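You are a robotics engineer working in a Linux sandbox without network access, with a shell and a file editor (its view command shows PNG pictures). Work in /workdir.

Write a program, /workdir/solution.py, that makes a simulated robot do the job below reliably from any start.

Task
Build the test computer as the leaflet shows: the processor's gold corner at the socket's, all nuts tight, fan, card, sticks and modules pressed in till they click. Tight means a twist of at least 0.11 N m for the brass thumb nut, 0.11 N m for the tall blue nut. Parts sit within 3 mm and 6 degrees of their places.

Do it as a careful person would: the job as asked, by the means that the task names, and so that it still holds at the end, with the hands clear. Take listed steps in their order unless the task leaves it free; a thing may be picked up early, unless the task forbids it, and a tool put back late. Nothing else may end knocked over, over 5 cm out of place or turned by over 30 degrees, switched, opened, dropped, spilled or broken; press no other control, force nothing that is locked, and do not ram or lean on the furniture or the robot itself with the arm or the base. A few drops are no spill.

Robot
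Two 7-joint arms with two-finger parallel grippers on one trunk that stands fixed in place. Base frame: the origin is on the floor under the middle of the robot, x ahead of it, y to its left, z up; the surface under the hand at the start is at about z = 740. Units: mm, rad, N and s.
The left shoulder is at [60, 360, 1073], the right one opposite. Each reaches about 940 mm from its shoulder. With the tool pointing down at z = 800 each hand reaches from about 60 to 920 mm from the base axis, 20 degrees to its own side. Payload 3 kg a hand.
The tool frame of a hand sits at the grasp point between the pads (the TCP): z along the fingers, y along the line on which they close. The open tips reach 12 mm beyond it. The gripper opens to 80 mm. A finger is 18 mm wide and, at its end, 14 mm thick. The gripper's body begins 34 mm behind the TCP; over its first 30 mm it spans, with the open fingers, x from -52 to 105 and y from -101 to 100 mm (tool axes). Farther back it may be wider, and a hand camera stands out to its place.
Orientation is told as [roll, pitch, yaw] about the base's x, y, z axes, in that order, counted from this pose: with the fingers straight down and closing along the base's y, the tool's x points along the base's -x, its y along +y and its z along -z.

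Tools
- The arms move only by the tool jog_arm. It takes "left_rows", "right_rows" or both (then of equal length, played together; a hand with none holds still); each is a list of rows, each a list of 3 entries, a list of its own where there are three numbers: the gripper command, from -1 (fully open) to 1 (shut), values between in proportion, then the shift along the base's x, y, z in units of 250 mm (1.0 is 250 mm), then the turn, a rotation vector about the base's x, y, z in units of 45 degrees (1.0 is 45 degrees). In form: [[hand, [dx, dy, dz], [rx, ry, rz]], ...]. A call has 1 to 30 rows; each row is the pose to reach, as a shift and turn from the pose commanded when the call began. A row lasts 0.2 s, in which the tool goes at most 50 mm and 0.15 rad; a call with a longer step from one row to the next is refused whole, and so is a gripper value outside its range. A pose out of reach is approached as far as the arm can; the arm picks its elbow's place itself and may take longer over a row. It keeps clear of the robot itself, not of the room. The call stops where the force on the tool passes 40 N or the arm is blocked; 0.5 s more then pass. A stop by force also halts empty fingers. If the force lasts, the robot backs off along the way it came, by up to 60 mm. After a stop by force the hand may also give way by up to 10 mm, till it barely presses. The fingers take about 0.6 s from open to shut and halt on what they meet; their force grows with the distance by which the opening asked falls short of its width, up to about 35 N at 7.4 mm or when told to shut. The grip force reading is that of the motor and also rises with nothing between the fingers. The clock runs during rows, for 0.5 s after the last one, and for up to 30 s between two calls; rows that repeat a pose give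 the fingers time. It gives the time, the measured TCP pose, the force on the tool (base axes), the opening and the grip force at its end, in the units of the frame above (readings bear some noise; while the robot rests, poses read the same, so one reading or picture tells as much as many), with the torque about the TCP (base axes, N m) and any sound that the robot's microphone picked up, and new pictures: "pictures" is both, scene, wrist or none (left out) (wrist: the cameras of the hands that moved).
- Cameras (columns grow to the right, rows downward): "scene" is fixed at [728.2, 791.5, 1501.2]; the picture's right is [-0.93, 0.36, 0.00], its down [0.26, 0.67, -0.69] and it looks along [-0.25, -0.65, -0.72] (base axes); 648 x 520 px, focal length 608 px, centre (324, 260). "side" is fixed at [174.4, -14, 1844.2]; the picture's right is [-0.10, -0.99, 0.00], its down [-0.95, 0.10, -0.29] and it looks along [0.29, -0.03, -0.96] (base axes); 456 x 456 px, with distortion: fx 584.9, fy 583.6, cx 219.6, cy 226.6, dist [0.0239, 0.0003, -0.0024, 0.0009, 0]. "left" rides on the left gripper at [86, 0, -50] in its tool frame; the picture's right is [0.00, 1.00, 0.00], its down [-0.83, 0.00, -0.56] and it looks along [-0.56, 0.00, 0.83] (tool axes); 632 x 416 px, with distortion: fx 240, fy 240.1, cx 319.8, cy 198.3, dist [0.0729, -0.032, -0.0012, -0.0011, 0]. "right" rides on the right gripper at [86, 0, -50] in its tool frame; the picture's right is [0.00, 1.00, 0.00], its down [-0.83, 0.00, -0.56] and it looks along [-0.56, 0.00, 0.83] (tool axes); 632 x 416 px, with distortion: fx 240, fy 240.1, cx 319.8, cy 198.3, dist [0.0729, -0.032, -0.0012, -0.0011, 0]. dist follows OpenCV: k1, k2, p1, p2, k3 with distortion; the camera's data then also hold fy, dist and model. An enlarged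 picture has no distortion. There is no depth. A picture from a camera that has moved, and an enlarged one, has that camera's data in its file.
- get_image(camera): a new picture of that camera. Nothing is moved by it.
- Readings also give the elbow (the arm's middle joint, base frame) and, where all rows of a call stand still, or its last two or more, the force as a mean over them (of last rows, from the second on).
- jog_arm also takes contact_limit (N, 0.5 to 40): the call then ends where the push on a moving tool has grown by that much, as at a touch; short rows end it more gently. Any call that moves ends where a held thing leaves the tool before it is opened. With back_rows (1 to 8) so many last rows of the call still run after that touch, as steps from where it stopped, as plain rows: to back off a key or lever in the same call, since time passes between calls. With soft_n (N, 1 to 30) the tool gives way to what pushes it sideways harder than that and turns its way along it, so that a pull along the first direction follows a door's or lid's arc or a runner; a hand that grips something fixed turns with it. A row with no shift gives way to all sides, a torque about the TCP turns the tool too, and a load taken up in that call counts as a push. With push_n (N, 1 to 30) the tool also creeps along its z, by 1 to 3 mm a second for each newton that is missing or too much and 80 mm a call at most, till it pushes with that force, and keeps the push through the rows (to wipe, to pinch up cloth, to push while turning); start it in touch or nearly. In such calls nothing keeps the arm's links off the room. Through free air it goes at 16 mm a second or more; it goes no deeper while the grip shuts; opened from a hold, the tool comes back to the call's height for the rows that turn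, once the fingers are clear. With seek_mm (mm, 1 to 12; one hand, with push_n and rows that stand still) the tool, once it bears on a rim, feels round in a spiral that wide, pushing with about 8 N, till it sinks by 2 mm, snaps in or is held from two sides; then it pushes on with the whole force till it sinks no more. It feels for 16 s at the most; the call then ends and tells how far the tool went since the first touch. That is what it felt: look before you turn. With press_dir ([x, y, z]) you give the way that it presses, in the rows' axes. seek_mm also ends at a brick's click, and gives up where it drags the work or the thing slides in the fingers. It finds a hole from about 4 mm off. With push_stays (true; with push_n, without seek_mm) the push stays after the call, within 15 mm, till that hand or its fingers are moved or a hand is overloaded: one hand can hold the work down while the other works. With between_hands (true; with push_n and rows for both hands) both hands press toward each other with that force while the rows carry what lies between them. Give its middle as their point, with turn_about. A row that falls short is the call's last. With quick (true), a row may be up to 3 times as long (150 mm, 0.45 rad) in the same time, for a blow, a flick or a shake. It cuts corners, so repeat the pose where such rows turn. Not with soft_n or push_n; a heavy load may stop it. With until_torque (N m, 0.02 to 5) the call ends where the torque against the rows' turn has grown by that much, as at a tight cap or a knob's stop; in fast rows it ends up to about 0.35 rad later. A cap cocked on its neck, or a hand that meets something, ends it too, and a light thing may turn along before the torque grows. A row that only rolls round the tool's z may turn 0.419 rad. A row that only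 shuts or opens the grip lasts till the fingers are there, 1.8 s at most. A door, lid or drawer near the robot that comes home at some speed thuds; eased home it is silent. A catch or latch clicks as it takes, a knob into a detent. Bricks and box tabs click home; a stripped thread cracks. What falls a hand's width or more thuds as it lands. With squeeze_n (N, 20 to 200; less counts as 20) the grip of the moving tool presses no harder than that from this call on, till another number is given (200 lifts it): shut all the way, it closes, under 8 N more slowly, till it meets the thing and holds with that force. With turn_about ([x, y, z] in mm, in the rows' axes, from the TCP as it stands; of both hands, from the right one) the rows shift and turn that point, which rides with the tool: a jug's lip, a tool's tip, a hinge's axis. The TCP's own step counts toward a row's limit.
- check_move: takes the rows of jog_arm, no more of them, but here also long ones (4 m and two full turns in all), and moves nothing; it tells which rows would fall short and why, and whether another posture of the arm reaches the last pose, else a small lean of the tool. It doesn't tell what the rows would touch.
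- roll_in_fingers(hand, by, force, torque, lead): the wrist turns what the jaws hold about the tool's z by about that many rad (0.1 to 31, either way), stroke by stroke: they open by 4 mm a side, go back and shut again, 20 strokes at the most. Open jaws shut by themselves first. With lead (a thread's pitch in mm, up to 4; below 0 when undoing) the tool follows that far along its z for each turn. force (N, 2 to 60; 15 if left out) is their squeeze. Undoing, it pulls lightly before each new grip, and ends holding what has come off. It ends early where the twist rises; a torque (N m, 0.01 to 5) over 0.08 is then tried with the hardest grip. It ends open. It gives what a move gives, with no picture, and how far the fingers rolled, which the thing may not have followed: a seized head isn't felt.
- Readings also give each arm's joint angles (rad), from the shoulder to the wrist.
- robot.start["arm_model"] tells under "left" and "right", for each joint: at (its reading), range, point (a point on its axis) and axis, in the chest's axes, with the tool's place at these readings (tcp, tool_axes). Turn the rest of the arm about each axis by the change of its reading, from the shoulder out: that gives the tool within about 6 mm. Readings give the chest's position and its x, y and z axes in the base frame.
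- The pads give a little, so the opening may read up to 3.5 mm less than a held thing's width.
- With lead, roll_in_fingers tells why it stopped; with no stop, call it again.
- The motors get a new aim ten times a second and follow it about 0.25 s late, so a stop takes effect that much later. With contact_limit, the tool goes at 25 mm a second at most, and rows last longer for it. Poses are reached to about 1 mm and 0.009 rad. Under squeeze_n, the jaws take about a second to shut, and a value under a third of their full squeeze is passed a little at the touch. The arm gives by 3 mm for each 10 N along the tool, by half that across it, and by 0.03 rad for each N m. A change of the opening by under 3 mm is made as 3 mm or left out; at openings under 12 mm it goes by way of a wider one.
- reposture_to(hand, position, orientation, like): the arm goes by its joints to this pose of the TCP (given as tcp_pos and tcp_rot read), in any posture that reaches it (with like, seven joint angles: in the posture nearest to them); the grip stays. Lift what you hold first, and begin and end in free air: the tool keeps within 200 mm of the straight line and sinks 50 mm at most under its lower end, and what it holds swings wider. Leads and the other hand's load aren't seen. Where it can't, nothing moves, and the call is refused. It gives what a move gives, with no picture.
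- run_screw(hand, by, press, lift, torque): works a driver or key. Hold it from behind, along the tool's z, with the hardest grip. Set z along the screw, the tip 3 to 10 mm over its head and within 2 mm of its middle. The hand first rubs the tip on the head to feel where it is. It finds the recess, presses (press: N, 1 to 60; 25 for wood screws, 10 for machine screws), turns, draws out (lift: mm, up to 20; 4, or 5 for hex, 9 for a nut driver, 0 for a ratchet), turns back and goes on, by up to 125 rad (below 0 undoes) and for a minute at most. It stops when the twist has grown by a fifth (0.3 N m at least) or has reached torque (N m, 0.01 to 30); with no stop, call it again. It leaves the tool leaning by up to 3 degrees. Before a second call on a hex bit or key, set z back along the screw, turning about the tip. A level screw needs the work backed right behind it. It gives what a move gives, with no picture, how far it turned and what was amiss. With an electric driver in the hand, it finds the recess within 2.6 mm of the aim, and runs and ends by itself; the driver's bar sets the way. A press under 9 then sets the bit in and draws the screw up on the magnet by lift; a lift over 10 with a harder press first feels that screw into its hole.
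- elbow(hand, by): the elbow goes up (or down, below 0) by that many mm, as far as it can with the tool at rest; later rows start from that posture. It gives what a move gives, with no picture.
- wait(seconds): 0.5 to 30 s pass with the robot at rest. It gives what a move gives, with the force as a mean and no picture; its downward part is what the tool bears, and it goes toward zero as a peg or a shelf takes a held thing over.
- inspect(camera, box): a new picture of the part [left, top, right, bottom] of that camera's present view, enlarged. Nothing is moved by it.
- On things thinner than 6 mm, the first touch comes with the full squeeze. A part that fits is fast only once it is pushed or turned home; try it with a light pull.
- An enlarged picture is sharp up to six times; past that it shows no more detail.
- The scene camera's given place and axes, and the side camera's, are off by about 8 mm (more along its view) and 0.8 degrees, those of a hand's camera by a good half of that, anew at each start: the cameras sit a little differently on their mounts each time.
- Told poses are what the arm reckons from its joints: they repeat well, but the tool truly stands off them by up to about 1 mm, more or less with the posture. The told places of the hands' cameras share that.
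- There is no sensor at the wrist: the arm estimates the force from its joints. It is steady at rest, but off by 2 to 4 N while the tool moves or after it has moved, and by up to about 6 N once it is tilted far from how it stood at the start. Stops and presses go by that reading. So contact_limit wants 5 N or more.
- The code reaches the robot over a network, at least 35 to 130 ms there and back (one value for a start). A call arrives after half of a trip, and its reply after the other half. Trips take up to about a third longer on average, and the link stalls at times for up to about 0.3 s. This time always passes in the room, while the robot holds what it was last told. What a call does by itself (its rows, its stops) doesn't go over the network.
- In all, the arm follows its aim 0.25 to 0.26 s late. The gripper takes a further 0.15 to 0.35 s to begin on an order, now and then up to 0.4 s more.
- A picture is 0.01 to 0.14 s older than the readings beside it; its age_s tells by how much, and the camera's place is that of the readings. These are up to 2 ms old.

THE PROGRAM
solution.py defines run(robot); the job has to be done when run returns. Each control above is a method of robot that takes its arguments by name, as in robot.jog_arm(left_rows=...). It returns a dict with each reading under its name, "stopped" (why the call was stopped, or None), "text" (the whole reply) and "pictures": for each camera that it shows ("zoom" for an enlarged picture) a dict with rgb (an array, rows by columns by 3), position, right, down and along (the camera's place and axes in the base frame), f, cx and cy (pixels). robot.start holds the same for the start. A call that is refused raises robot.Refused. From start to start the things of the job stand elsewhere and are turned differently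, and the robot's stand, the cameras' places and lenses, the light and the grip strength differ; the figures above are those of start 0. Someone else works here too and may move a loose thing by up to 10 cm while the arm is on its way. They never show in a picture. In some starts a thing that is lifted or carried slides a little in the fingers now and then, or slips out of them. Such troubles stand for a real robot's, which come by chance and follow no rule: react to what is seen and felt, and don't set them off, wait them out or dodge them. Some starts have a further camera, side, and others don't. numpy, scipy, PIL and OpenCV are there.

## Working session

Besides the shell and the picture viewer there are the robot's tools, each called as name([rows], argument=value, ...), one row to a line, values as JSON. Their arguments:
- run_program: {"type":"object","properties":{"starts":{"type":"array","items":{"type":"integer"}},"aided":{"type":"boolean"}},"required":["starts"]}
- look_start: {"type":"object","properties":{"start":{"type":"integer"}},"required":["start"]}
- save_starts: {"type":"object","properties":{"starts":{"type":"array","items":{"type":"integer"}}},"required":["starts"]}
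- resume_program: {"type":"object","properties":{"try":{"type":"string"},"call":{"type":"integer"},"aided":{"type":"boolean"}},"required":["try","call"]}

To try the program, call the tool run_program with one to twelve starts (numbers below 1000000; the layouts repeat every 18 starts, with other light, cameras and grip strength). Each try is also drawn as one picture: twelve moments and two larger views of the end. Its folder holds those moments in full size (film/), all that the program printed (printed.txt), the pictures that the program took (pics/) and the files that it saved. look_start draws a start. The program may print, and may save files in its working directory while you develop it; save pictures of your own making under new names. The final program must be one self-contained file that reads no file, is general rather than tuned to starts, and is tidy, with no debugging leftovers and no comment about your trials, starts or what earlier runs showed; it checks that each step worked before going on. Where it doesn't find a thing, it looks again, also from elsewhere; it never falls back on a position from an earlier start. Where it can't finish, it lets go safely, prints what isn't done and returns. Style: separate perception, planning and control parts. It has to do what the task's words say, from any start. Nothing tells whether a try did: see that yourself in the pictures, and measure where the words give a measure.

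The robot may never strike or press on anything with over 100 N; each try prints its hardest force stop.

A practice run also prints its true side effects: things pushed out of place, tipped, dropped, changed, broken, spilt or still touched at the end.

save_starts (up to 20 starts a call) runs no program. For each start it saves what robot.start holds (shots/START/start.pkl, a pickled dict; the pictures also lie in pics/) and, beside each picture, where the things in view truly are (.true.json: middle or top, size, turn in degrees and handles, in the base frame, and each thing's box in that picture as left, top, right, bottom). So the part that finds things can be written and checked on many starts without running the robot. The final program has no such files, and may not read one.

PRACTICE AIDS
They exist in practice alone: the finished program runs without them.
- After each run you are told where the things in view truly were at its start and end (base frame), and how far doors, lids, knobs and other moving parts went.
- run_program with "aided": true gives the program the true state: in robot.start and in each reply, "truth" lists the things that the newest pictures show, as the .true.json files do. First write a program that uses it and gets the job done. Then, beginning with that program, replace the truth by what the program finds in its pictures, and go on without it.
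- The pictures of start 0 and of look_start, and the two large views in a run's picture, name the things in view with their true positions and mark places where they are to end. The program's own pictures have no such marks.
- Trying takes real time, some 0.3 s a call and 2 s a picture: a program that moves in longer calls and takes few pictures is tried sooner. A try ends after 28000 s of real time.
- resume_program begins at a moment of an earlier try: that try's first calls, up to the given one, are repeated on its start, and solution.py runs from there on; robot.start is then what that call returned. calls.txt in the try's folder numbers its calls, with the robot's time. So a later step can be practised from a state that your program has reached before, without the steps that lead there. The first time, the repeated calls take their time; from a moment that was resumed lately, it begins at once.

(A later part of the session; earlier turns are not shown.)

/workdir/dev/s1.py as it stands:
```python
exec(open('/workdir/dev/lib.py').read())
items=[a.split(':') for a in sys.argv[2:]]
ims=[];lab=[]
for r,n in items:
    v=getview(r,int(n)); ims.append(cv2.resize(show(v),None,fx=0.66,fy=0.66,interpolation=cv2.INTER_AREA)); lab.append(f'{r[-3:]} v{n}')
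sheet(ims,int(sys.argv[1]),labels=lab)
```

View /workdir/v/a.png

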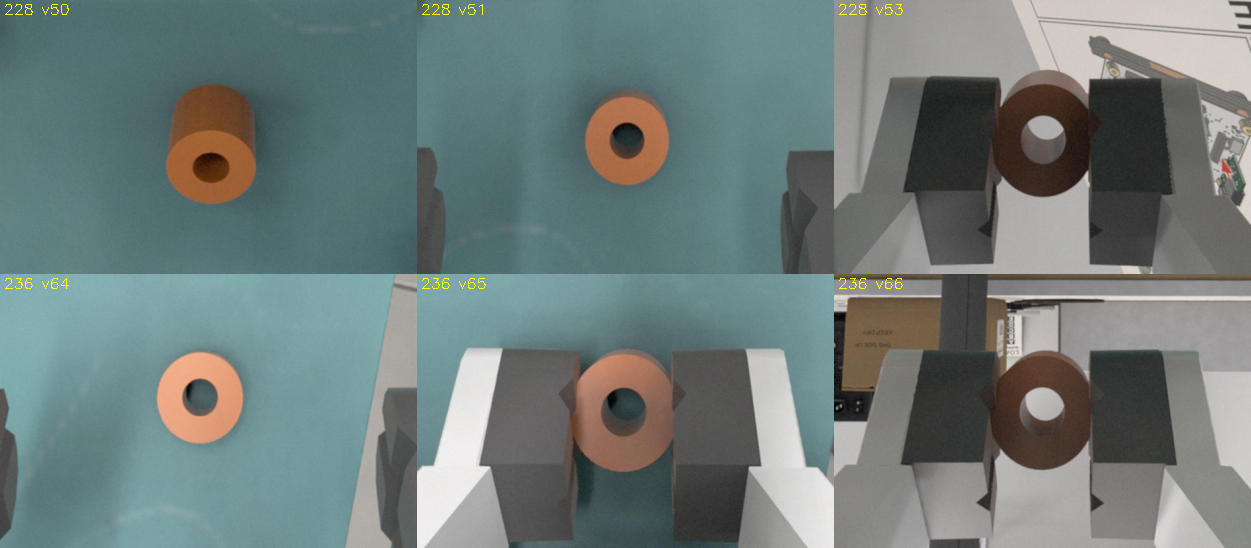

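```bash
cd /workdir; cat src/34_find.py | sed -n 1,175p
```

```text
# ---------------------------------------------------------------------------
# Perception: finding parts by their colours and shapes
# ---------------------------------------------------------------------------

# Merits: enough for a closer look, to confirm a known part, and to count a thin or a stout part as found.
WORTH_A_LOOK, STILL_THERE, THIN_FOUND, FOUND = 0.25, 0.36, 0.42, 0.52
BUILD_FOUND = 0.55


def level_frame(kind, pose):
    """Level axes at a part's middle."""
    return shift(*carry(pose, kind.middle))


def refit(views, solids, pose, frame, doubt, **options):
    """fit_shape with the doubt given along and about the axes of another frame."""
    local = moved(solids, inverse(frame) @ pose)
    fitted, score = fit_shape([(view, local) for view in views], frame, doubt, **options)
    return fitted @ inverse(frame) @ pose, score


def paint(image, pixels, value):
    hull = cv2.convexHull(np.round(np.clip(pixels, -4000, 4000) * 16).astype(np.int32))
    cv2.fillConvexPoly(image, hull, value, shift=4)


def cover(view, solids, grow=0.0):
    """The pixels that these solids take up, grown by some pixels."""
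    mask = np.zeros(view.rgb.shape[:2], np.uint8)
    for solid in solids:
        points = np.linspace(solid.starts, solid.ends, 2 if solid.radius < 60 else 12).reshape(-1, 3)
        points = points[(points - view.eye) @ view.camera[:3, 2] > 5]
        if len(points) > 2:
            paint(mask, view.project(points), 1)
    size = 2 * int(round(grow)) + 1
    return cv2.dilate(mask, cv2.getStructuringElement(cv2.MORPH_ELLIPSE, (size, size))) > 0


class Patch:
    """The part of a view about a place, scaled down, for matching a kind's colours in many poses."""

    def __init__(self, view, kind, place, reach, usable):
        self.view, self.kind = view, kind
        native = view.focal / max((place - view.eye) @ view.camera[:3, 2], 20.0)
        self.zoom = min(2.0, np.clip(kind.radius * 0.9, 18, 50) / (kind.radius * native))
        slant = length(place - view.eye) * native / view.focal
        self.inner = int(native * self.zoom * kind.radius * slant) + 6
        self.margin = int(np.ceil(native * self.zoom * reach))
        self.middle = view.project(place)
        steps = np.arange(-self.inner - self.margin, self.inner + self.margin + 1) / self.zoom
        grid = np.stack(np.meshgrid(steps, steps), -1) + self.middle
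        self.usable = read(usable.astype(np.float32), grid) * view.inside(grid)
        self.tints = {tint: read(cv2.GaussianBlur(view.tint(tint), (0, 0), 0.4 / self.zoom), grid) * self.usable
                      for tint in {solid.tint for solid in kind.solids} - {None}}

    def labels(self, pose):
        """A picture of which solid shows where, counted from 1."""
        image = np.zeros((2 * self.inner + 1,) * 2, np.uint8)
        eye = carry(inverse(pose), self.view.eye)
        corners = [carry(pose, solid.corners) for solid in self.kind.solids]
        order = np.argsort([np.inf if solid.flat else points[:, 2].max()
                            for points, solid in zip(corners, self.kind.solids)], kind='stable')
        for index in order:
            solid = self.kind.solids[index]
            if not solid.flat or (solid.normals[-2] @ eye > solid.levels[-2] and not any(
                    body.hides(eye, solid.middle[None], -0.1)[0] for body in self.kind.bodies[:3])):
                paint(image, (self.view.project(corners[index]) - self.middle) * self.zoom + self.inner, int(index) + 1)
        return image

    def agreement(self, pose):
        """The share of the part's pixels that have the colour which they should have."""
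        shown = np.array([None, *[solid.tint for solid in self.kind.solids]])[self.labels(pose)]
        inner = [cv2.erode((shown == tint).astype(np.uint8), np.ones((3, 3))) > 0 for tint in self.tints]
        return sum(image[own].sum() for own, image in zip(inner, self.tints.values())) / max(1, np.sum(inner))

    def match(self, pose):
        """The best agreement of the colours near this pose, up to 1, and the pose shifted to there."""
        labels = self.labels(pose)
        shown = np.array([None, *[solid.tint or 'any' for solid in self.kind.solids]])
        total, weights = 0.0, 1e-6
        for tint, image in self.tints.items():
            own = (shown == tint)[labels]
            ring = (cv2.dilate(own.astype(np.uint8), np.ones((7, 7))) > 0) & ~own & ~(shown == 'any')[labels]
            if own.sum() > 3 and ring.any():
                weight = np.sqrt(own.sum()) * (1.0 if tint in HUES else 0.6)
                pattern = (own / own.sum() - ring / ring.sum()).astype(np.float32)
                total = total + weight * cv2.matchTemplate(image, pattern, cv2.TM_CCORR)
                weights += weight
        _, best, _, spot = cv2.minMaxLoc(np.atleast_2d(total / weights))
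        middle = carry(pose, self.kind.middle)
        pixel = self.view.project(middle) + (np.array(spot) - self.margin) / self.zoom
        return best, shift(*self.view.on_level(pixel, middle[2]) - middle) @ pose


def patch_at(view, kind, pose):
    return Patch(view, kind, carry(pose, kind.middle), 0, np.ones(view.rgb.shape[:2]))


def colour_score(view, kind, pose):
    return patch_at(view, kind, pose).match(pose)[0]


def blobs(view, kind, tints, usable):
    """The middles of those patches of these colours that are large enough for a kind, the largest first."""
    found = []
    for tint in tints:
        mask = (view.tint(tint) > 0.5) & usable
        _, _, stats, middles = cv2.connectedComponentsWithStats(mask.astype(np.uint8))
        size = max(solid.radius for solid in kind.solids if solid.tint == tint)
        for area, middle in zip(stats[1:, cv2.CC_STAT_AREA], middles[1:]):
            scale = view.focal / ((view.on_level(middle, TABLE + 10) - view.eye) @ view.camera[:3, 2])
            if area > max(12, min(0.3 * size ** 2, 6 * size) * scale ** 2):
                found.append((area, middle, np.sqrt(area) / scale))
    return [entry[1:] for entry in sorted(found, key=lambda entry: -entry[0])[:kind.count + 5]]


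def guesses(view, kind, pixel, spread, usable, support):
    """The scores and poses that best match a patch of colour; support gives the height to rest on."""
    ground = view.on_level(pixel, TABLE + 10)
    for _ in range(2):
        level = support(ground, kind)
        ground = view.on_level(pixel, level + min(kind.middle[2], 15))
    patch = Patch(view, kind, ground, 0.5 * max(kind.radius, spread) + 4, usable)
    trials = []
    for index, rest in enumerate(kind.rests):
        period = 360 // len(kind.turns) if abs(rest[2, 2]) > 0.9 else 360
        step = 6 if kind.radius > 45 else 12
        for yaw in [0] if period < 90 else np.arange(-period / 2, period / 2, step):
            place = view.on_level(pixel, level + carry(rest, kind.middle)[2])
            score, pose = patch.match(shift(*place[:2], level) @ turn(z=yaw) @ rest)
            trials.append((score, index, yaw, period, pose))
    best = []
    for trial in sorted(trials, key=lambda trial: -trial[0]):
        rivals = [other for other in best if other[1] == trial[1]]
        if len(rivals) < 3 and all(abs(wrap(trial[2] - other[2], trial[3])) > 30 for other in rivals):
            best.append(trial)
    return [(trial[0], trial[4]) for trial in best[:5] if trial[0] > best[0][0] - 0.15]


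def loose_doubt(kind, pose, shifts, turns, tilts=0.0):
    """How unsure a pose is in level axes; a round part that stands has no yaw to find."""
    standing = kind.round and abs(pose[2, 2]) > 0.9
    return shifts, shifts, 0.7 * tilts, tilts, tilts, 0 if standing else turns


def judge(views, kind, pose, doubt):
    """A part's merit by edges and colours, up to 1, and its pose fitted from a guess."""
    pose, score = refit(views, kind.solids, pose, level_frame(kind, pose), doubt, most=350)
    return (score + np.mean([colour_score(view, kind, pose) for view in views])) / 2, pose


def identify(view, kind, pixel, usable, support):
    """The merit and pose of the part of this kind that best explains what lies at a pixel.

    In doubt a part is taken to stand, and a keyed one to stand the way round that it is fitted.
    """
    def likelihood(fit):
        merit, pose = fit
        if kind in KEYED:
            merit += patch_at(view, kind, pose).agreement(pose) + 0.05 * (np.trace(pose[:3, :3]) > 2.9)
        return merit + 0.03 * (pose[2, 2] > 0.9)

    found, tilts = [], 7 * (kind is BOARD)
    for _, pose in guesses(view, kind, pixel, 0, usable, support):
        fit = judge([view], kind, pose, loose_doubt(kind, pose, 2 + kind.radius / 18, 5, tilts))
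        found.append(judge([view], kind, fit[1], loose_doubt(kind, pose, 3, 1.5, 3)) if tilts else fit)
    if kind in KEYED:
        flipped = max(found, key=likelihood)[1] @ turn(z=180)
        found.append(judge([view], kind, flipped, loose_doubt(kind, flipped, 2, 2)))
    if kind in UNMARKED:
        found += [(merit, pose @ turn(z=180)) for merit, pose in found]
    return max(found, key=likelihood)


def tab_sided(views, kind, pose):
```

```bash
cd /workdir; cat src/36_scene.py; grep -E " id .*spacer|resolve spacer|askew .*spacer" runs/038_start228/log.txt runs/038_start236/log.txt | cut -c1-150
```

```text
# ---------------------------------------------------------------------------
# Perception: what is where
# ---------------------------------------------------------------------------

# A spot to look at, as long as fewer parts of a kind are known than the count.
Lead = namedtuple('Lead', 'kind spot count')


class Thing:
    """One part. Once it is on the build it has a place, and once it is fast there it is done.

    A doubtful part may lean on something; looked at from several sides, it may turn out to be askew.
    """

    def __init__(self, kind, pose, doubtful=False):
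        self.kind, self.pose, self.doubtful, self.askew = kind, pose, doubtful, False
        self.place, self.done, self.misfits = None, False, 0

    @property
    def middle(self):
        return carry(self.pose, self.kind.middle)

    @property
    def fallen(self):
        return self.askew or self.pose[2, 2] < 0.9


def unblocked(view):
    """The pixels that the view's own hand and its load leave free."""
    return ~cover(view, [solid for solids, pose in view.blockers for solid in moved(solids, pose)], 2)


class Scene:
    """The bench with its fixtures, the parts on it and which of its spots have been seen."""

    def __init__(self, tray, leaflet):
        self.tray, self.leaflet = tray, LEAFLET.moved(leaflet)
        self.print_on_leaflet = LEAFLET.moved(leaflet @ ABOVE_MARGIN)
        self.things = []
        self.leads, self.glimpses, self.upset = [], [], set()
        self.supports = moved([*TRAY.solids, PEDESTAL, *BOARD_REST], tray)
        self.screens = [self.leaflet] + moved(HOLDERS, tray)
        self.fixtures = self.supports + self.screens + moved(NEXT_BENCH, tray)
        self.corner = tray @ shift(BENCH_X[1], BENCH_Y[0])
        self.top = box(BENCH_X, BENCH_Y, (0, 40)).moved(tray)
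        self.ground = box(BENCH_X + np.array([8, -8]), BENCH_Y + np.array([8, -8]), (0, 1)).moved(tray)
        spots = carry(tray, [(x, y, 8) for x in np.arange(BENCH_X[0] + 10, BENCH_X[1], 15)
                             for y in np.arange(BENCH_Y[0] + 10, BENCH_Y[1], 15)])
        self.spots = spots[self.leaflet.distance(spots) > 10]
        self.seen = np.zeros(len(self.spots), bool)

    def of(self, kind):
        return [thing for thing in self.things if thing.kind is kind]

    def loose(self, kind=None):
        return [thing for thing in self.things if thing.place is None and kind in (None, thing.kind)]

    def expect(self, kind, spot):
        """Note that one more part of a kind should lie about this spot."""
        self.leads.append(Lead(kind, spot, len(self.of(kind)) + 1))

    def lose(self, thing):
        self.things.remove(thing)
        self.upset.add(thing.kind)
        self.expect(thing.kind, thing.middle)

    def at(self, place):
        return next((thing for thing in self.things if thing.place is place), None)

    @property
    def base(self):
        """The part that the others are put on: the frame, and later the mainboard."""
        return self.at(BOARD_PLACE) or self.at(FRAME_PLACE)

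    def pose_of(self, place):
        return self.base.pose @ inverse(self.base.place.pose) @ place.pose

    def sits(self, place, pose):
        """Whether a part in this pose is on its stud or in its slot."""
        off = inverse(self.pose_of(place)) @ pose
        skew = min(abs(wrap(heading(off[:, 0]) - yaw)) for yaw in place.kind.turns)
        return (length(off[:2, 3]) < 2.5 and -5 < off[2, 3] < (place.entry if place.fixing else 2.5)
                and angle_between(off[:3, 2], UP) < 5 and (skew < 5 or place.kind.round))

    def on_build(self, thing):
        """Whether a part lies over the ground plan of the build."""
        return BOARD.bodies[0].distance(carry(inverse(self.base.pose), thing.middle) * (1, 1, 0)) < 0

    def move_build(self, base_pose):
        change = base_pose @ inverse(self.base.pose)
        for thing in self.things:
            if thing.place is not None:
                thing.pose = change @ thing.pose

    def blockers(self, but=()):
        """What can hide something, as a View takes it."""
        return [(thing.kind.bodies, thing.pose) for thing in self.things if thing not in but] + [
            (self.screens, np.eye(4))]

    def support(self, place, kind):
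        """The height on which a part of this kind would rest at a place."""
        if kind in (BOARD, FRAME):
            return TABLE + 10 * (kind is BOARD)
        solids = self.supports + [BOARD.bodies[0].moved(board.pose) for board in self.of(BOARD) if board.place]
        return max([TABLE] + [solid.corners[:, 2].max() for solid in solids
                              if solid.distance(np.r_[place[:2], solid.middle[2]]) < 0])

    def settled(self, kind, pose):
        """The nearest pose in which a part rests flat on what is under it."""
        def tilt(rest):
            return abs(rest[2, 2] - pose[2, 2]) if kind.round else -rest[2, :3] @ pose[2, :3]

        rest = min(kind.rests + [kind.resting(turn(y=180))] * (kind in SQUAT), key=tilt)
        axis = int(np.argmin(np.abs(rest[2, :3]) + (0.3, 0.3, 0)))
        level = turn(z=heading(pose[:, axis]) - heading(rest[:, axis])) @ rest
        middle = carry(pose, kind.middle)
        return shift(*(middle - carry(level, kind.middle))[:2], self.support(middle, kind)) @ level

    def propped(self, kind, pose):
        """Whether a pose has a part lie partly inside a fixture, so that in truth it must lean on that."""
        skin = carry(pose, kind.skin)
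        held = kind is BOARD or (kind in KEYED and pose[2, 2] > 0.9)
        return not held and any(solid.distance(skin).min() < -1.5 for solid in self.supports + self.screens)

    def covered(self, board_pose, margin=1):
        """The spots not yet seen where the mainboard may hide a part."""
        local = carry(inverse(board_pose), self.spots) * (1, 1, 0)
        beside = BOARD_REST[0].moved(self.tray).distance(self.spots - 6 * UP) > 4
        return self.spots[~self.seen & beside & (BOARD.bodies[0].distance(local) < margin)]

    def traces(self, view, kind):
        """The spots where a kind was just glimpsed, or where a view shows its colours on no known part."""
        free = unblocked(view) & cover(view, [self.ground])
        pixels = [pixel for tint in kind.tints
                  for pixel, _ in blobs(view, kind, [tint], self.unexplained(view, [tint]) & free)]
        return [thing.middle for thing in self.glimpses if thing.kind is kind] + [
            view.on_level(pixel, self.support(view.on_level(pixel, TABLE + 25), kind) + 8) for pixel in pixels]

    def unexplained(self, view, tints, but=None):
        """The pixels on the bench where no known part accounts for one of these colours."""
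        known = [solid.moved(thing.pose) for thing in self.things for solid in thing.kind.solids
                 if thing is not but and any(tint == solid.tint or tint not in HUES for tint in tints)]
        return (cover(view, [self.top]) & ~cover(view, [self.print_on_leaflet], 2)
                & ~cover(view, known, 1.5 * view.focal / (view.eye[2] - TABLE) + 1))

    def in_sight(self, view, thing):
        """The share of a part that the view should show."""
        points = carry(thing.pose, thing.kind.skin[::max(1, len(thing.kind.skin) // 60)])
        others = view.behind(self.blockers([thing]))
        return np.mean(view.inside(view.project(points), 2) & ~others.hidden(points))

    def take_in(self, view, closer):
        """Forget the loose parts that a view no longer shows, and add those that it newly shows."""
        for thing in self.loose():
            if self.in_sight(view, thing) > 0.9 and colour_score(view, thing.kind, thing.pose) < 0.12:
                self.things.remove(thing)
        self.glimpses = []
        for kind in KINDS:
            self.add_found(view, closer, kind)
        self.seen |= self.shown(view, self.spots)

    def add_found(self, view, closer, kind):
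        def usable(picture):
            return self.unexplained(picture, kind.tints) & ~cover(picture, moved(*view.blockers[0]), 2)

        candidates = search(view, lambda points: closer(points).behind(self.blockers()), kind, usable, self.support,
                            cover(view, [self.ground]))
        while len(self.of(kind)) < kind.count:
            merit, pose = next(candidates, (None, None))
            if merit is None:
                break
            if merit > (THIN_FOUND if kind in KEYED else FOUND):
                self.things.append(Thing(kind, pose, kind in self.upset or self.propped(kind, pose)))
                self.things[-1].place = FRAME_PLACE if kind is FRAME else None
            elif merit > STILL_THERE:
                self.glimpses.append(Thing(kind, pose))

    def shown(self, view, points):
        """Which points a view shows, near enough to make out a small part."""
        depth = (points - view.eye) @ view.camera[:3, 2]
        steep = (view.eye[2] - points[:, 2]) > 0.68 * np.linalg.norm(points - view.eye, axis=1)
        clear = view.inside(view.project(points), 12) & steep & (depth < view.focal / 0.55)
        clear[clear] = ~view.behind(self.blockers()).hidden(points[clear], 4)
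        return clear


def find_tray(view, closer):
    """The parts tray's pose, which tells where the bench's fixtures are; None if it is not shown."""
    found = search(view, closer, TRAY, unblocked, lambda place, kind: TABLE)
    return next((pose for merit, pose in found if merit > FOUND), None)


def find_leaflet(views, tray):
    """The score and the pose of the leaflet's stand."""
    sights = [(view, [LEAFLET_SHEET]) for view in views]
    fits = [fit_shape(sights, tray @ BEHIND_FRAME @ shift(y=y), (12, 18, 0, 0, 0, 3)) for y in range(-120, 121, 24)]
    return max((fit[::-1] for fit in fits), key=leading)


runs/038_start228/log.txt:[55] id v34 spacer 0.57 [489.4 305.6 747. ] yaw 14 tilt 90
runs/038_start228/log.txt:[56] id v35 spacer 0.9 [535.8 162.4 740. ] yaw 0 tilt 0
runs/038_start228/log.txt:[57] id v36 spacer 0.03 [ 615.8 -397.9 745. ] yaw 0 tilt 0
runs/038_start228/log.txt:[200] id v79 spacer 0.83 [551.2 39.7 740. ] yaw 0 tilt 0
runs/038_start228/log.txt:[212] askew v82 spacer 0.85 [ 551.1 40. 740. -0.5 0.3 -108.8]
runs/038_start228/log.txt:[212] resolve spacer True flat [551.2 40. 747. ] tilt 0 true []
runs/038_start228/log.txt:[255] id v94 spacer 0.84 [657.4 369.3 740. ] yaw 0 tilt 0
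runs/038_start228/log.txt:[256] id v95 spacer 0.86 [664.7 405. 740. ] yaw 0 tilt 0
runs/038_start228/log.txt:[266] askew v99 spacer 0.77 [ 657.1 369.1 740.2 -0.1 -1.1 -141. ]
runs/038_start228/log.txt:[266] resolve spacer True flat [657.1 369.3 747. ] tilt 0 true []
runs/038_start228/log.txt:[275] askew v102 spacer 0.77 [664.4 405.1 754. 171.5 -52.4 0.9]
runs/038_start228/log.txt:[275] resolve spacer True flat [664.5 404.9 747. ] tilt 0 true []
runs/038_start236/log.txt:[47] id v28 spacer 0.82 [429.5 25.9 747. ] yaw -257 tilt 90
runs/038_start236/log.txt:[56] id v35 spacer 0.89 [513.6 223.2 740. ] yaw 0 tilt 0
runs/038_start236/log.txt:[57] id v36 spacer 0.89 [493.2 169.1 740. ] yaw 0 tilt 0
runs/038_start236/log.txt:[58] id v37 spacer 0.04 [ 565.3 -397.2 745. ] yaw 0 tilt 0
runs/038_start236/log.txt:[64] id v40 spacer 0.91 [467.5 384.1 740. ] yaw 0 tilt 0
runs/038_start236/log.txt:[212] id v87 spacer 0.33 [549.3 -98.6 747. ] yaw -48 tilt 90
runs/038_start236/log.txt:[213] id v88 spacer 0.4 [ 567.8 -399.2 745. ] yaw 0 tilt 0
runs/038_start236/log.txt:[218] id v91 spacer 0.75 [ 551.2 -106.1 747. ] yaw -133 tilt 90
runs/038_start236/log.txt:[232] askew v95 spacer 0.42 [ 551.7 -112.6 770.9 -90.3 -46.9 20.6]
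runs/038_start236/log.txt:[232] resolve spacer True ASKEW [ 547.1 -107.4 769.6] tilt 101 true []
runs/038_start236/log.txt:[249] id v98 spacer 0.87 [617.2 112.8 747. ] yaw -127 tilt 90
runs/038_start236/log.txt:[260] askew v102 spacer 0.86 [ 617.7 112.5 746.4 -90.6 -71. -110.7]
runs/038_start236/log.txt:[260] resolve spacer True ASKEW [621.9 118. 746.4] tilt 90 true []
runs/038_start236/log.txt:[277] id v105 spacer 0.93 [622.2 124.3 747. ] yaw -71 tilt 90
runs/038_start236/log.txt:[290] askew v109 spacer 0.85 [622.1 123.7 746. -29.2 -96.9 -82.2]
runs/038_start236/log.txt:[290] resolve spacer True ASKEW [619.8 130.3 746. ] tilt 90 true []
runs/038_start236/log.txt:[309] id v114 spacer 0.89 [487.1 198. 740. ] yaw 0 tilt 0
runs/038_start236/log.txt:[319] askew v118 spacer 0.87 [486.9 197.9 740. -0.2 0.7 -79.1]
runs/038_start236/log.txt:[319] resolve spacer True flat [487. 197.8 747. ] tilt 0 true []
```

```bash
cd /workdir; for r in runs/038_* runs/029_* runs/028_*; do awk -v r=$r '/TROUBLE/{exit} / id v/ && $NF>30 {print r, $0}' $r/log.txt; done | awk '{for(i=1;i<=NF;i++) if ($i ~ /^0\.[0-9]+$/) {if ($i>0.42) print; break}}' | cut -c6-130; sed -n 175,252p src/34_find.py
```

```text
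038_start227 [34] id v15 yellow module 0.51 [ 584.3 -357.3 746.5] yaw -100 tilt 90
038_start227 [43] id v24 blue nut 0.87 [376.9 -56.1 746.4] yaw 29 tilt 82
038_start228 [43] id v24 blue nut 0.87 [559.5 -14.4 746.4] yaw -106 tilt 82
038_start228 [44] id v25 blue nut 0.86 [ 537.3 -169.6 746.4] yaw -237 tilt 82
038_start228 [55] id v34 spacer 0.57 [489.4 305.6 747. ] yaw 14 tilt 90
038_start229 [33] id v14 yellow module 0.7 [ 619.4 -409.2 746.5] yaw -84 tilt 90
038_start229 [42] id v23 blue nut 0.88 [ 457. -132.7 746.4] yaw -178 tilt 82
038_start229 [43] id v24 blue nut 0.85 [448.7 -59.6 746.4] yaw -69 tilt 82
038_start230 [34] id v15 yellow module 0.74 [ 727. -426.1 746.5] yaw -128 tilt 90
038_start230 [40] id v21 blue nut 0.84 [585.6 -57.7 746.4] yaw -5 tilt 82
038_start230 [41] id v22 blue nut 0.86 [ 579.7 -177.3 746.4] yaw -73 tilt 82
038_start230 [51] id v30 spacer 0.48 [591.4 352. 747. ] yaw -86 tilt 90
038_start231 [34] id v15 yellow module 0.7 [ 659.3 -445.7 746.5] yaw 37 tilt 90
038_start231 [44] id v25 blue nut 0.86 [513.8 -75.7 746.4] yaw -181 tilt 82
038_start232 [34] id v15 yellow module 0.59 [ 560.1 -410.8 746.5] yaw -263 tilt 90
038_start232 [43] id v24 blue nut 0.87 [381.6 -65.9 746.4] yaw -49 tilt 82
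038_start232 [44] id v25 blue nut 0.87 [441.7 -78.5 746.4] yaw -29 tilt 82
038_start233 [34] id v15 yellow module 0.78 [ 563.3 -417.6 746.5] yaw -27 tilt 90
038_start233 [40] id v21 blue nut 0.88 [ 486.5 -160.4 746.4] yaw 49 tilt 82
038_start233 [41] id v22 blue nut 0.87 [542. -15.2 746.4] yaw -67 tilt 82
038_start234 [33] id v14 yellow module 0.7 [ 532.6 -424.3 746.5] yaw -267 tilt 90
038_start234 [42] id v23 blue nut 0.87 [444.2 -85.5 746.4] yaw -195 tilt 82
038_start234 [43] id v24 blue nut 0.88 [434.5 -43. 746.4] yaw 32 tilt 82
038_start235 [43] id v24 blue nut 0.87 [ 461.7 -134.5 746.4] yaw -95 tilt 82
038_start236 [34] id v15 yellow module 0.76 [ 487.6 -473.7 746.5] yaw -156 tilt 90
038_start236 [43] id v24 blue nut 0.86 [ 494.2 -136.4 746.4] yaw 79 tilt 82
038_start236 [44] id v25 blue nut 0.83 [ 469.8 -166.6 746.4] yaw -49 tilt 82
038_start236 [47] id v28 spacer 0.82 [429.5 25.9 747. ] yaw -257 tilt 90
038_start237 [33] id v14 yellow module 0.65 [ 453.5 -482. 746.5] yaw 41 tilt 90
038_start237 [42] id v23 blue nut 0.86 [ 407.2 -144. 746.4] yaw -9 tilt 82
038_start238 [43] id v24 blue nut 0.86 [458.6 54.8 746.4] yaw -59 tilt 82
038_start238 [44] id v25 blue nut 0.86 [ 539.7 -105. 746.4] yaw -189 tilt 82
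029_start165 [33] id v14 yellow module 0.69 [ 452.1 -481.5 746.5] yaw 41 tilt 90
029_start165 [42] id v23 blue nut 0.86 [ 405.3 -143.2 746.4] yaw -9 tilt 82
029_start170 [34] id v15 yellow module 0.72 [ 674.3 -480.8 746.5] yaw 78 tilt 90
029_start170 [41] id v22 blue nut 0.85 [ 529. -144.5 746.4] yaw 62 tilt 82
029_start170 [42] id v23 blue nut 0.85 [ 611.4 -176.6 746.4] yaw -162 tilt 82
029_start171 [33] id v14 yellow module 0.82 [ 524.1 -532.8 746.5] yaw 5 tilt 90
029_start171 [42] id v23 blue nut 0.88 [ 444.6 -128.5 746.4] yaw -2 tilt 82
029_start171 [43] id v24 blue nut 0.85 [ 459.2 -221. 746.4] yaw 21 tilt 82
029_start173 [34] id v15 yellow module 0.52 [ 584.1 -357. 746.5] yaw -100 tilt 90
029_start173 [43] id v24 blue nut 0.86 [376.2 -56. 746.4] yaw 29 tilt 82
029_start174 [42] id v23 blue nut 0.86 [ 537.3 -170.5 746.4] yaw -237 tilt 82
029_start174 [43] id v24 blue nut 0.87 [559.4 -15.7 746.4] yaw -106 tilt 82
029_start175 [34] id v15 yellow module 0.71 [ 618.3 -409.7 746.5] yaw -84 tilt 90
029_start175 [41] id v22 blue nut 0.88 [ 456.6 -132.5 746.4] yaw -178 tilt 82
029_start175 [42] id v23 blue nut 0.87 [448.6 -59.7 746.4] yaw -69 tilt 82
029_start176 [34] id v15 yellow module 0.76 [ 727.6 -426.6 746.5] yaw -128 tilt 90
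029_start176 [43] id v24 blue nut 0.85 [586.2 -57.4 746.4] yaw -5 tilt 82
029_start176 [44] id v25 blue nut 0.87 [ 580.2 -177.3 746.4] yaw -73 tilt 82
029_start178 [34] id v15 yellow module 0.6 [ 559.9 -410.9 746.5] yaw -262 tilt 90
029_start178 [43] id v24 blue nut 0.87 [381.1 -66.7 746.4] yaw -49 tilt 82
029_start178 [44] id v25 blue nut 0.87 [441.2 -79.2 746.4] yaw -29 tilt 82
028_start144 [27] id v12 yellow module 0.72 [ 533.4 -424.2 746.5] yaw -267 tilt 90
028_start144 [36] id v21 blue nut 0.87 [434.1 -42.7 746.4] yaw 33 tilt 82
028_start144 [37] id v22 blue nut 0.87 [443.7 -85.3 746.4] yaw -195 tilt 82
028_start145 [38] id v23 blue nut 0.87 [ 462.6 -133.6 746.4] yaw -95 tilt 82
028_start146 [28] id v13 yellow module 0.76 [ 488.5 -473.1 746.5] yaw -156 tilt 90
028_start146 [36] id v21 blue nut 0.88 [ 494.4 -136.7 746.4] yaw 79 tilt 82
028_start146 [37] id v22 blue nut 0.87 [ 470.1 -166.7 746.4] yaw -49 tilt 82
028_start147 [27] id v12 yellow module 0.64 [ 452.4 -481. 746.5] yaw 41 tilt 90
028_start147 [36] id v21 blue nut 0.84 [ 405.5 -142.6 746.4] yaw -9 tilt 82
028_start148 [37] id v22 blue nut 0.86 [ 538.7 -105.6 746.4] yaw -189 tilt 82
028_start148 [38] id v23 blue nut 0.86 [457.5 54.1 746.4] yaw -59 tilt 82
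028_start149 [28] id v13 yellow module 0.66 [ 660.2 -376.5 746.5] yaw -3 tilt 90
028_start149 [37] id v22 blue nut 0.88 [513. -36.2 746.4] yaw -142 tilt 82
028_start149 [38] id v23 blue nut 0.87 [521.8 -90.3 746.4] yaw -146 tilt 82
028_start150 [28] id v13 yellow module 0.79 [ 603. -556.1 746.5] yaw 46 tilt 90
028_start150 [36] id v21 blue nut 0.87 [ 461.6 -191.5 746.4] yaw -225 tilt 82
028_start150 [37] id v22 blue nut 0.87 [ 368. -105.7 746.4] yaw -104 tilt 82
028_start151 [27] id v12 yellow module 0.7 [ 575.8 -483.4 746.5] yaw -143 tilt 90
028_start151 [35] id v20 blue nut 0.88 [ 403.6 -140. 746.4] yaw -90 tilt 82
028_start151 [36] id v21 blue nut 0.88 [ 474.6 -139.8 746.4] yaw -145 tilt 82
028_start152 [27] id v12 yellow module 0.71 [ 674.9 -480.6 746.5] yaw 78 tilt 90
028_start152 [36] id v21 blue nut 0.84 [ 529.6 -144.2 746.4] yaw 62 tilt 82
028_start152 [37] id v22 blue nut 0.84 [ 611.9 -176.4 746.4] yaw -162 tilt 82
028_start154 [28] id v13 yellow module 0.65 [ 811.6 -553.4 746.5] yaw -179 tilt 90
028_start154 [37] id v22 blue nut 0.87 [ 542.7 -172.4 746.4] yaw -114 tilt 82
028_start154 [38] id v23 blue nut 0.87 [ 601. -314.1 746.4] yaw -188 tilt 82
028_start159 [28] id v13 yellow module 0.69 [ 657.8 -445.7 746.5] yaw 37 tilt 90
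028_start159 [37] id v22 blue nut 0.86 [512.9 -74.9 746.4] yaw -181 tilt 82
028_start161 [28] id v13 yellow module 0.78 [ 562.4 -418.1 746.5] yaw -27 tilt 90
028_start161 [37] id v22 blue nut 0.86 [ 485.4 -160.3 746.4] yaw 49 tilt 82
028_start161 [38] id v23 blue nut 0.86 [541. -15. 746.4] yaw -67 tilt 82
def tab_sided(views, kind, pose):
    """A module's pose, turned end over end if the views show its connector tab at the other end."""
    body, tab = map(copy.copy, kind.solids)
    body.show, tab.show = 'none', 'outline'
    turned = pose @ somersault(body.middle)
    own, other = (refit(views, [body, tab], guess, guess, (0.7, 0.7, 0.7, 0, 0, 0), rounds=1)[1]
                  for guess in (pose, turned))
    return turned if other > max(own, THIN_FOUND) else pose


def crossing(views, points):
    """Where the rays from each view through its point come nearest to one another, and by how much they miss."""
    rays = [unit(point - view.eye) for view, point in zip(views, points)]
    planes = [1.001 * np.eye(3) - np.outer(ray, ray) for ray in rays]
    spot = np.linalg.solve(sum(planes), sum(plane @ point for plane, point in zip(planes, points)))
    return spot, max(length(plane @ (spot - point)) for plane, point in zip(planes, points))


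def identify_askew(views, kind, spot, usable):
    """The merit and pose of a part that lies anyhow about a spot, from close views from several sides."""
    patches = [Patch(view, kind, spot, 14 + 0.3 * kind.radius, usable(view)) for view in views]
    random = np.random.default_rng(1)

    def trial(orientation):
        pose = placed(orientation, spot) @ shift(*-kind.middle)
        scores, poses = zip(*(patch.match(pose) for patch in patches))
        middle, miss = crossing(views, [carry(shifted, kind.middle) for shifted in poses])
        return np.mean(scores) - miss / (10 + kind.radius), shift(*middle - spot) @ pose

    def refined(fit):
        for spread in (14, 9, 6, 3):
            fit = max([fit] + [trial(turn(*random.normal(0, spread, 3)) @ fit[1]) for _ in range(14)], key=leading)
        return judge(views, kind, judge(views, kind, fit[1], (3, 3, 3, 5, 5, 5))[1], (1, 1, 1, 2, 2, 2))

    trials = [trial(turn(*vector)) for vector in Rotation.random(800, random).as_rotvec(degrees=True)]
    return max(map(refined, sorted(trials, key=leading)[-10:]), key=leading)


def imprint(view, kind, pose):
    """The crisp edges that a view shows on a part, as a shape in the part's axes; it is empty if they are few."""
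    image = cv2.GaussianBlur(np.sqrt(view.rgb + 15), (0, 0), 1.5)
    slopes = np.stack([cv2.Sobel(image, cv2.CV_32F, *way) / 8 for way in ((1, 0), (0, 1))], -1)
    slopes = np.take_along_axis(slopes, np.linalg.norm(slopes, axis=3).argmax(2)[..., None, None], 2)[:, :, 0]
    edges = cv2.Canny(*np.int16(1000 * slopes).transpose(2, 0, 1), 70, 130, L2gradient=True) > 0
    rows, columns = np.nonzero(edges & cover(view, moved(kind.bodies, pose), 8))
    pixels, along = np.c_[columns, rows], unit(slopes[rows, columns, ::-1] * (1, -1))
    camera = inverse(pose) @ view.camera
    eye = camera[:3, 3]
    rays = [carry(camera, np.c_[(spots - view.centre) / view.focal, np.ones(len(rows))] * 500) - eye
            for spots in (pixels - 1.5 * along, pixels + 1.5 * along)]
    shares = np.ones(len(rows))
    for margin in (0.0, 0.7):
        entries = np.min([body.entries(eye, eye + rays[0], margin) for body in kind.bodies], 0)
        shares = np.where(shares < 1, shares, entries)
    starts, ends = (eye + ray * shares[:, None] for ray in rays)
    own = (shares < 1) & ~view.hidden(carry(pose, starts), 1.2)
    sectors = np.round(np.arctan2(*along.T) / np.pi * 4) % 4
    chosen = [np.flatnonzero(own & (sectors == sector)) for sector in range(4)]
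    chosen = np.concatenate([indices[::1 + len(indices) // 110] for indices in chosen])
    return [Seam(starts[chosen], ends[chosen])] if len(chosen) > 40 else []


def surroundings(kind, pose, margin):
    """Points that frame a part with a margin."""
    return (carry(pose, kind.corners)[:, None] + margin * STAR).reshape(-1, 3)


def search(view, closer, kind, usable, support, ground=True):
    """Yields the merit and pose of each patch that could be a part of this kind.

    closer gives an enlarged view about some points and usable the pixels of a view that may count;
    ground marks the pixels where a patch may lie.
    """
    for pixel, spread in blobs(view, kind, kind.tints, usable(view) & ground):
        score, pose = guesses(view, kind, pixel, spread, usable(view), support)[0]
        if score > WORTH_A_LOOK and view.inside(view.project(carry(pose, kind.skin)), 2).mean() > 0.97:
            close = closer(surroundings(kind, pose, 10 + 0.2 * kind.radius))
            yield identify(close, kind, close.project(carry(pose, kind.middle)), usable(close), support)
```

```bash
cd /workdir; python3 dev/s1.py 3 038_start228:34 038_start228:47 038_start228:48 038_start236:28 038_start236:76 038_start236:91; cat dev/t16.py; cat dev/lib.py | sed -n 1,200p | grep -n "^def "
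```

```text
exec(open('/workdir/dev/t13.py').read().split("if __name__")[0])
for k in map(kind_of,sys.argv[2:]):
    for run,call,n,b in cases(sys.argv[1],k):
        V,sc,th=setup(run,call,n,k); th.pose=shift(*(th.middle-k.middle)[:2],sc.support(th.middle,k))@turn(z=heading(th.pose[:,0])); r=resolve(V,sc,th)
        print(run[-3:],b[:5],b[b.index('True')+5:][:90],'=>',r,th.askew,th.middle.round(1),round(angle_between(th.pose[:3,2],UP)),flush=True)
4:def load(run): return pickle.load(open(glob.glob(f'/workdir/runs/{run}')[0]+'/log.pkl','rb'))
5:def told(p):
7:def tcp(p):
10:def six(T): return np.r_[T[:3,3],Rotation.from_matrix(T[:3,:3]).as_rotvec(degrees=True)]
11:def overlay(view,items,scale=1,gamma=0.7,crop=None):
22:def sheet(ims,cols,name='/workdir/v/a.png',labels=None):
30:def ray(view,uv):
33:def onplane(view,uv,axis,val,pose=np.eye(4)):
36:def measure(make,par,sets,free,its=5,reach=(1.5,1.0,0.7,0.5,0.5,0.5,0.5,0.5),prior=1.0,verbose=True):
71:def ba_mount(t,r):
74:def getview(run,n):
77:def allviews(run,tag=None):
80:def show(v,scale=1,gamma=0.7): return overlay(v,[],scale,gamma)
81:def tri(pairs):
86:def ortho(v,pose,xs,ys,z,S,gamma=0.6,grid=10):
97:def old005(i):
101:def kind_of(n): return next(k for k in KINDS+[TRAY] if k.name.startswith(n))
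103:def restore(d):
110:def ids(run):
116:def reid(run,n):
122:def idsheet(items,cols=3,scale=0.66):
127:def wire(v,items,scale=1,col=(0,0,255)):
138:def tl(T): return f'({T[0,3]:.0f},{T[1,3]:.0f},{T[2,3]:.0f} y{heading(T[:3,1])-90:.0f} p{np.degrees(np.arcsin(np.clip(T[2,0],-1,1))):.0f})'
139:def state(run,call):
144:def trs(t): return f'DRAG {t.pick.side} {t.cost:.1f} {tl(t.pick.tool)} -> {tl(t.put.tool)}' if t.thing and t.hold is None else f'{t.thing.kind.name} {t.pick.side} {t.cost:.1f} {tl(t.pick.tool)} c{t.pick.cost:.1f} -> {tl(t.put.tool)} c{t.put.cost:.1f} {"PLACE" if t.place else "ASIDE"}{" ROUGH"*t.hold.pinch.rough}{" HANDOVER"*bool(t.handover)} {t.hold.tool[:3,3].round(1)}' if t.thing else 'none'
```

View /workdir/v/a.png

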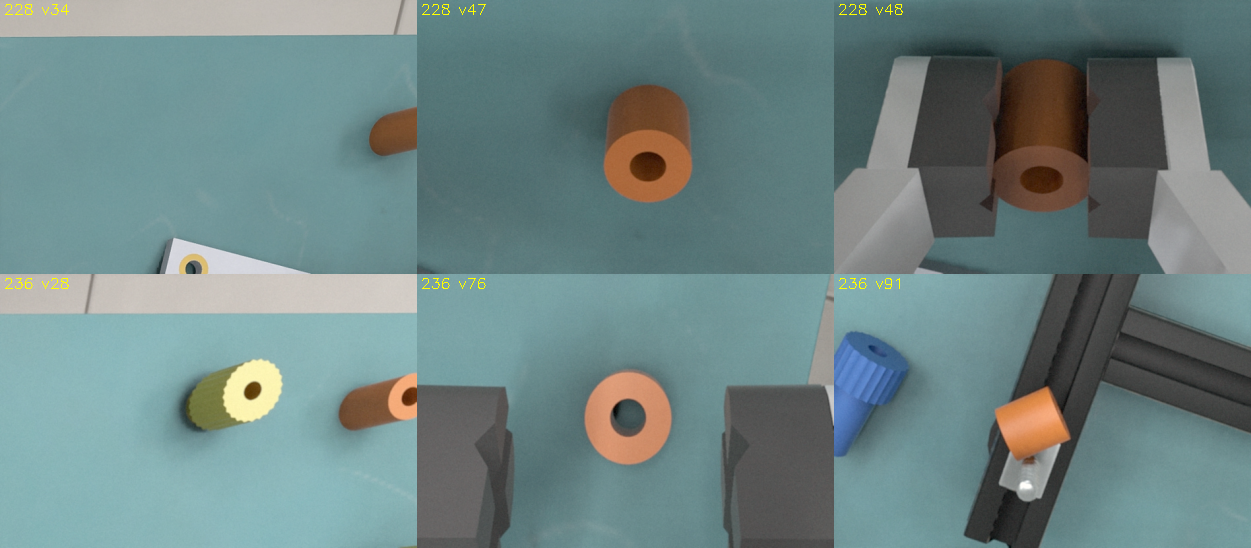

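```bash
cd /workdir; cat dev/t13.py; sed -n 100,143p dev/lib.py; sed -n 168,176p src/22_parts.py; dev/lg.sh 038_start236 180 330 150 | grep -vE "^\[[0-9]+\] [lr] "
```

```text
# replay of resolve: t13.py RUNGLOB kind...
exec(open('/workdir/dev/lib.py').read())
def cases(g,k):
    for d in sorted(glob.glob('/workdir/runs/'+g)):
        L=open(d+'/log.txt').read().split('\n')
        for a,b in zip(L,L[1:]):
            m=re.match(r'\[(\d+)\] askew v(\d+) '+k.name,a)
            if m and ' True ' in b: yield d.split('/')[-1],int(m[1]),int(m[2]),b
def setup(run,call,n,k):
    V=[getview(run,i) for i in(n-2,n-1,n)]; sc,_=state(run,call); aim=V[1].on_level(np.array([316,208.]),760)
    th=min(sc.of(k),key=lambda t:length((t.middle-aim)[:2])); return [v.behind(sc.blockers([th])) for v in V],sc,th
def crop(v,k,pose,size=200):
    im=show(v)
    for s in k.bodies:
        cv2.polylines(im,[cv2.convexHull(v.project(carry(pose,s.corners)).astype(np.int32))],True,(0,255,255),1,cv2.LINE_AA)
    px=v.project(carry(pose,k.corners)); c=(px.min(0)+px.max(0))/2; h=int(np.ptp(px,axis=0).max()*0.7)
    return cv2.resize(cv2.getRectSubPix(im,(2*h,2*h),tuple(map(float,c))),(size,size),interpolation=cv2.INTER_AREA)
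if __name__=='__main__' and len(sys.argv)>2:
    ims=[];lab=[]
    for k in map(kind_of,sys.argv[2:]):
        for run,call,n,b in cases(sys.argv[1],k):
            V,sc,th=setup(run,call,n,k); ims.append(crop(V[1],k,th.pose,170)); lab.append(f'{run[-3:]} {call}')
    sheet(ims,7,labels=lab)
import re
def kind_of(n): return next(k for k in KINDS+[TRAY] if k.name.startswith(n))
_PL=[FRAME_PLACE]+[p for ps in STEPS for p in ps]
def restore(d):
    sc=Scene(d['tray'],d.get('leaflet',d['tray']@BEHIND_FRAME)); sc.seen=np.unpackbits(d['seen'])[:len(sc.seen)]>0
    for n,pose,pl,done in d['things']:
        t=Thing(kind_of(n),pose); t.place=None if pl is None else _PL[pl]; t.done=done; sc.things.append(t)
    for t,f in zip(sc.things,d.get('flags',[])): t.doubtful,t.askew=f
    sc.upset={k for k in KINDS if k.name in d.get('upset',[])}
    return sc
def ids(run):
    out=[]
    for l in open(glob.glob(f'/workdir/runs/{run}')[0]+'/log.txt'):
        m=re.match(r'\[\d+\] id v(\d+) (.*?) ([\d.-]+) \[(.*)\] yaw (\S+) tilt (\d+)',l)
        if m: out.append((int(m[1]),kind_of(m[2]),float(m[3]),np.array(m[4].split(),float)))
    return out
def reid(run,n):
    _,kind,m0,pos=next(e for e in ids(run) if e[0]==n); v=getview(run,n)
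    if not v.d['state']: return v,kind,*identify(v,kind,v.project(pos),unblocked(v),lambda *a:TABLE)
    sc=restore(v.d['state']); vb=v.behind(sc.blockers())
    px=(np.array(v.rgb.shape[1::-1])-1)/2 if kind.radius<100 and v.inside(v.project(pos),60) and length(v.project(pos)-[316,208])<90 else v.project(pos+(0,0,8))
    m,pose=identify(vb,kind,px,sc.unexplained(vb,kind.tints)&unblocked(v),sc.support); return vb,kind,m,pose
def idsheet(items,cols=3,scale=0.66):
    ims=[];lab=[]
    for run,n in items:
        v,k,m,pose=reid(run,n); ims.append(cv2.resize(overlay(v,[(k.solids,pose)]),None,fx=scale,fy=scale,interpolation=cv2.INTER_AREA) if scale<1 else overlay(v,[(k.solids,pose)],scale)); lab.append(f'{run[-2:]} v{n} {k.name[:6]} {m:.2f} c{colour_score(v,k,pose):.2f}')
    sheet(ims,cols,labels=lab)
def wire(v,items,scale=1,col=(0,0,255)):
    im=show(v,scale)
    for solids,pose in items:
        eye=carry(inverse(pose),v.eye)
        for s in solids:
            if s.show=='none': continue
            a,b,_=s.edges_from(eye)
            for p,q in zip(a,b):
                P=carry(pose,np.linspace(p,q,20)); P=P[(P-v.eye)@v.camera[:3,2]>5]
                if len(P)>1: cv2.polylines(im,[np.clip(((v.project(P)+.5)*scale-.5)*16,-1e6,1e6).astype(np.int32)],False,col,1,cv2.LINE_AA,4)
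    return im
def tl(T): return f'({T[0,3]:.0f},{T[1,3]:.0f},{T[2,3]:.0f} y{heading(T[:3,1])-90:.0f} p{np.degrees(np.arcsin(np.clip(T[2,0],-1,1))):.0f})'
def state(run,call):
    folder=glob.glob(f'/workdir/runs/{run}')[0]; files=sorted(glob.glob(folder+'/states/*.pkl')); first=pickle.load(open(files[0],'rb'))
    d=pickle.load(open([f for f in files if int(f[-8:-4])<=call][-1],'rb')); sc=restore(d['scene'])
    for t in sc.things: t.pose=t.pose.copy(); t.pose[:3,:3]=Rotation.from_matrix(t.pose[:3,:3]).as_matrix()
    P=Planner(sc,{k:Arm(first['start'],k) for k in('left','right')}); P.busy_side=d['busy']; return sc,P
# Parts that one hand alone cannot turn over.
SQUAT = [PROCESSOR, SINK, FAN]


class Place:
    """Where a part belongs, in the frame's axes.

    Coming down, the part meets its stud or slot at entry above that, and it is surely
    on or in it at inside. There it is left to slide, or it is pressed or screwed home.
[180] again v76 spacer True 0.4 d [-0.5 0.7 0. ] [-0. -0. 0.5]
[180] TROUBLE the spacer does not go in
[181] TRANSFER spacer left 33.5 (431,26,757 y-74 p46) -> (556,-110,790 y-135 p-44) PLACE [-9.5 0. 11.9]
[185] again v77 spacer True 0.44 d [-0.1 -0.1 0. ] [-0. 0. -1.6]
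[190] sight v78 spacer 0.28 [ 0. -0. 0. -0. -0. -0.]
[194] sight v79 spacer 0.31 [ 0. -0. 0. -0. -0. -0.]
[196] build v81 True 0.6 [624.2 -21.33 740. 0. 0. 0.82] d [-1.25 -0.57]
[198] height spacer 26.0 xy [0.2 0.4]
[199] height spacer 3.6 xy [-2. 11.5]
[203] seated v82 spacer 0.07 [-1. -0.7 1. -0.4 -0.2 -0. ]
[205] build v84 True 0.57 [624.67 -21.55 740. 0. 0. 0.55] d [ 0.47 -0.21]
[206] seated v85 spacer 0.07 [ 0.2 -0.9 -0. 0.2 0.3 0. ]
[206] TROUBLE the spacer is not in its place
[212] id v87 spacer 0.33 [549.3 -98.6 747. ] yaw -48 tilt 90
[213] id v88 spacer 0.4 [ 567.8 -399.2 745. ] yaw 0 tilt 0
[218] id v91 spacer 0.75 [ 551.2 -106.1 747. ] yaw -133 tilt 90
[232] askew v95 spacer 0.42 [ 551.7 -112.6 770.9 -90.3 -46.9 20.6]
[232] resolve spacer True ASKEW [ 547.1 -107.4 769.6] tilt 101 true []
[232] TRANSFER spacer left 40.8 (547,-107,782 y-78 p-0) -> (624,117,765 y-60 p27) ASIDE ROUGH [ 2.8 -11.9 4.6]
[239] sight v96 spacer 0.17 [ 0. -0. 0. 0. -0. 0.]
[243] height spacer -1.7 xy [-0.1 -0.2]
[243] height spacer -1.7 xy [-0.1 -0.2]
[249] id v98 spacer 0.87 [617.2 112.8 747. ] yaw -127 tilt 90
[260] askew v102 spacer 0.86 [ 617.7 112.5 746.4 -90.6 -71. -110.7]
[260] resolve spacer True ASKEW [621.9 118. 746.4] tilt 90 true []
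[260] TRANSFER spacer left 28.1 (620,117,755 y-157 p-15) -> (623,115,765 y-60 p27) ASIDE ROUGH [7.9 2.4 5.3]
[267] sight v103 spacer 0.61 [ 0.5 -0. -0.6 -0.1 0.3 0.1]
[271] height spacer -2.3 xy [-0.9 0.2]
[271] height spacer -2.3 xy [-0.9 0.2]
[277] id v105 spacer 0.93 [622.2 124.3 747. ] yaw -71 tilt 90
[290] askew v109 spacer 0.85 [622.1 123.7 746. -29.2 -96.9 -82.2]
[290] resolve spacer True ASKEW [619.8 130.3 746. ] tilt 90 true []
[290] TRANSFER spacer left 28.4 (620,129,755 y-71 p-15) -> (491,199,756 y30 p44) ASIDE ROUGH [7.2 5.4 5.2]
[297] sight v110 spacer 0.83 [ 1. -0. -1.4 -0. -0.5 0.1]
[301] height spacer -1.1 xy [-0.3 0.4]
[301] height spacer -1.1 xy [-0.3 0.4]
[307] id v112 brass nut 0.8 [428.4 -22.9 740. ] yaw 0 tilt 0
[308] id v113 brass nut 0.71 [484. 101.9 740. ] yaw 0 tilt 0
[309] id v114 spacer 0.89 [487.1 198. 740. ] yaw 0 tilt 0
[319] askew v118 spacer 0.87 [486.9 197.9 740. -0.2 0.7 -79.1]
[319] resolve spacer True flat [487. 197.8 747. ] tilt 0 true []
[319] TRANSFER spacer left 4.6 (487,198,754 y-30 p4) -> (550,-119,792 y-89 p4) PLACE [ 0.3 0. 14. ]
[322] again v119 spacer True 0.88 d [-0. 0.2 0. ] [0. 0. 0.]
[327] sight v120 spacer 0.92 [ 0.3 -0.1 -0.7 0. 0.2 -0.2]
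```

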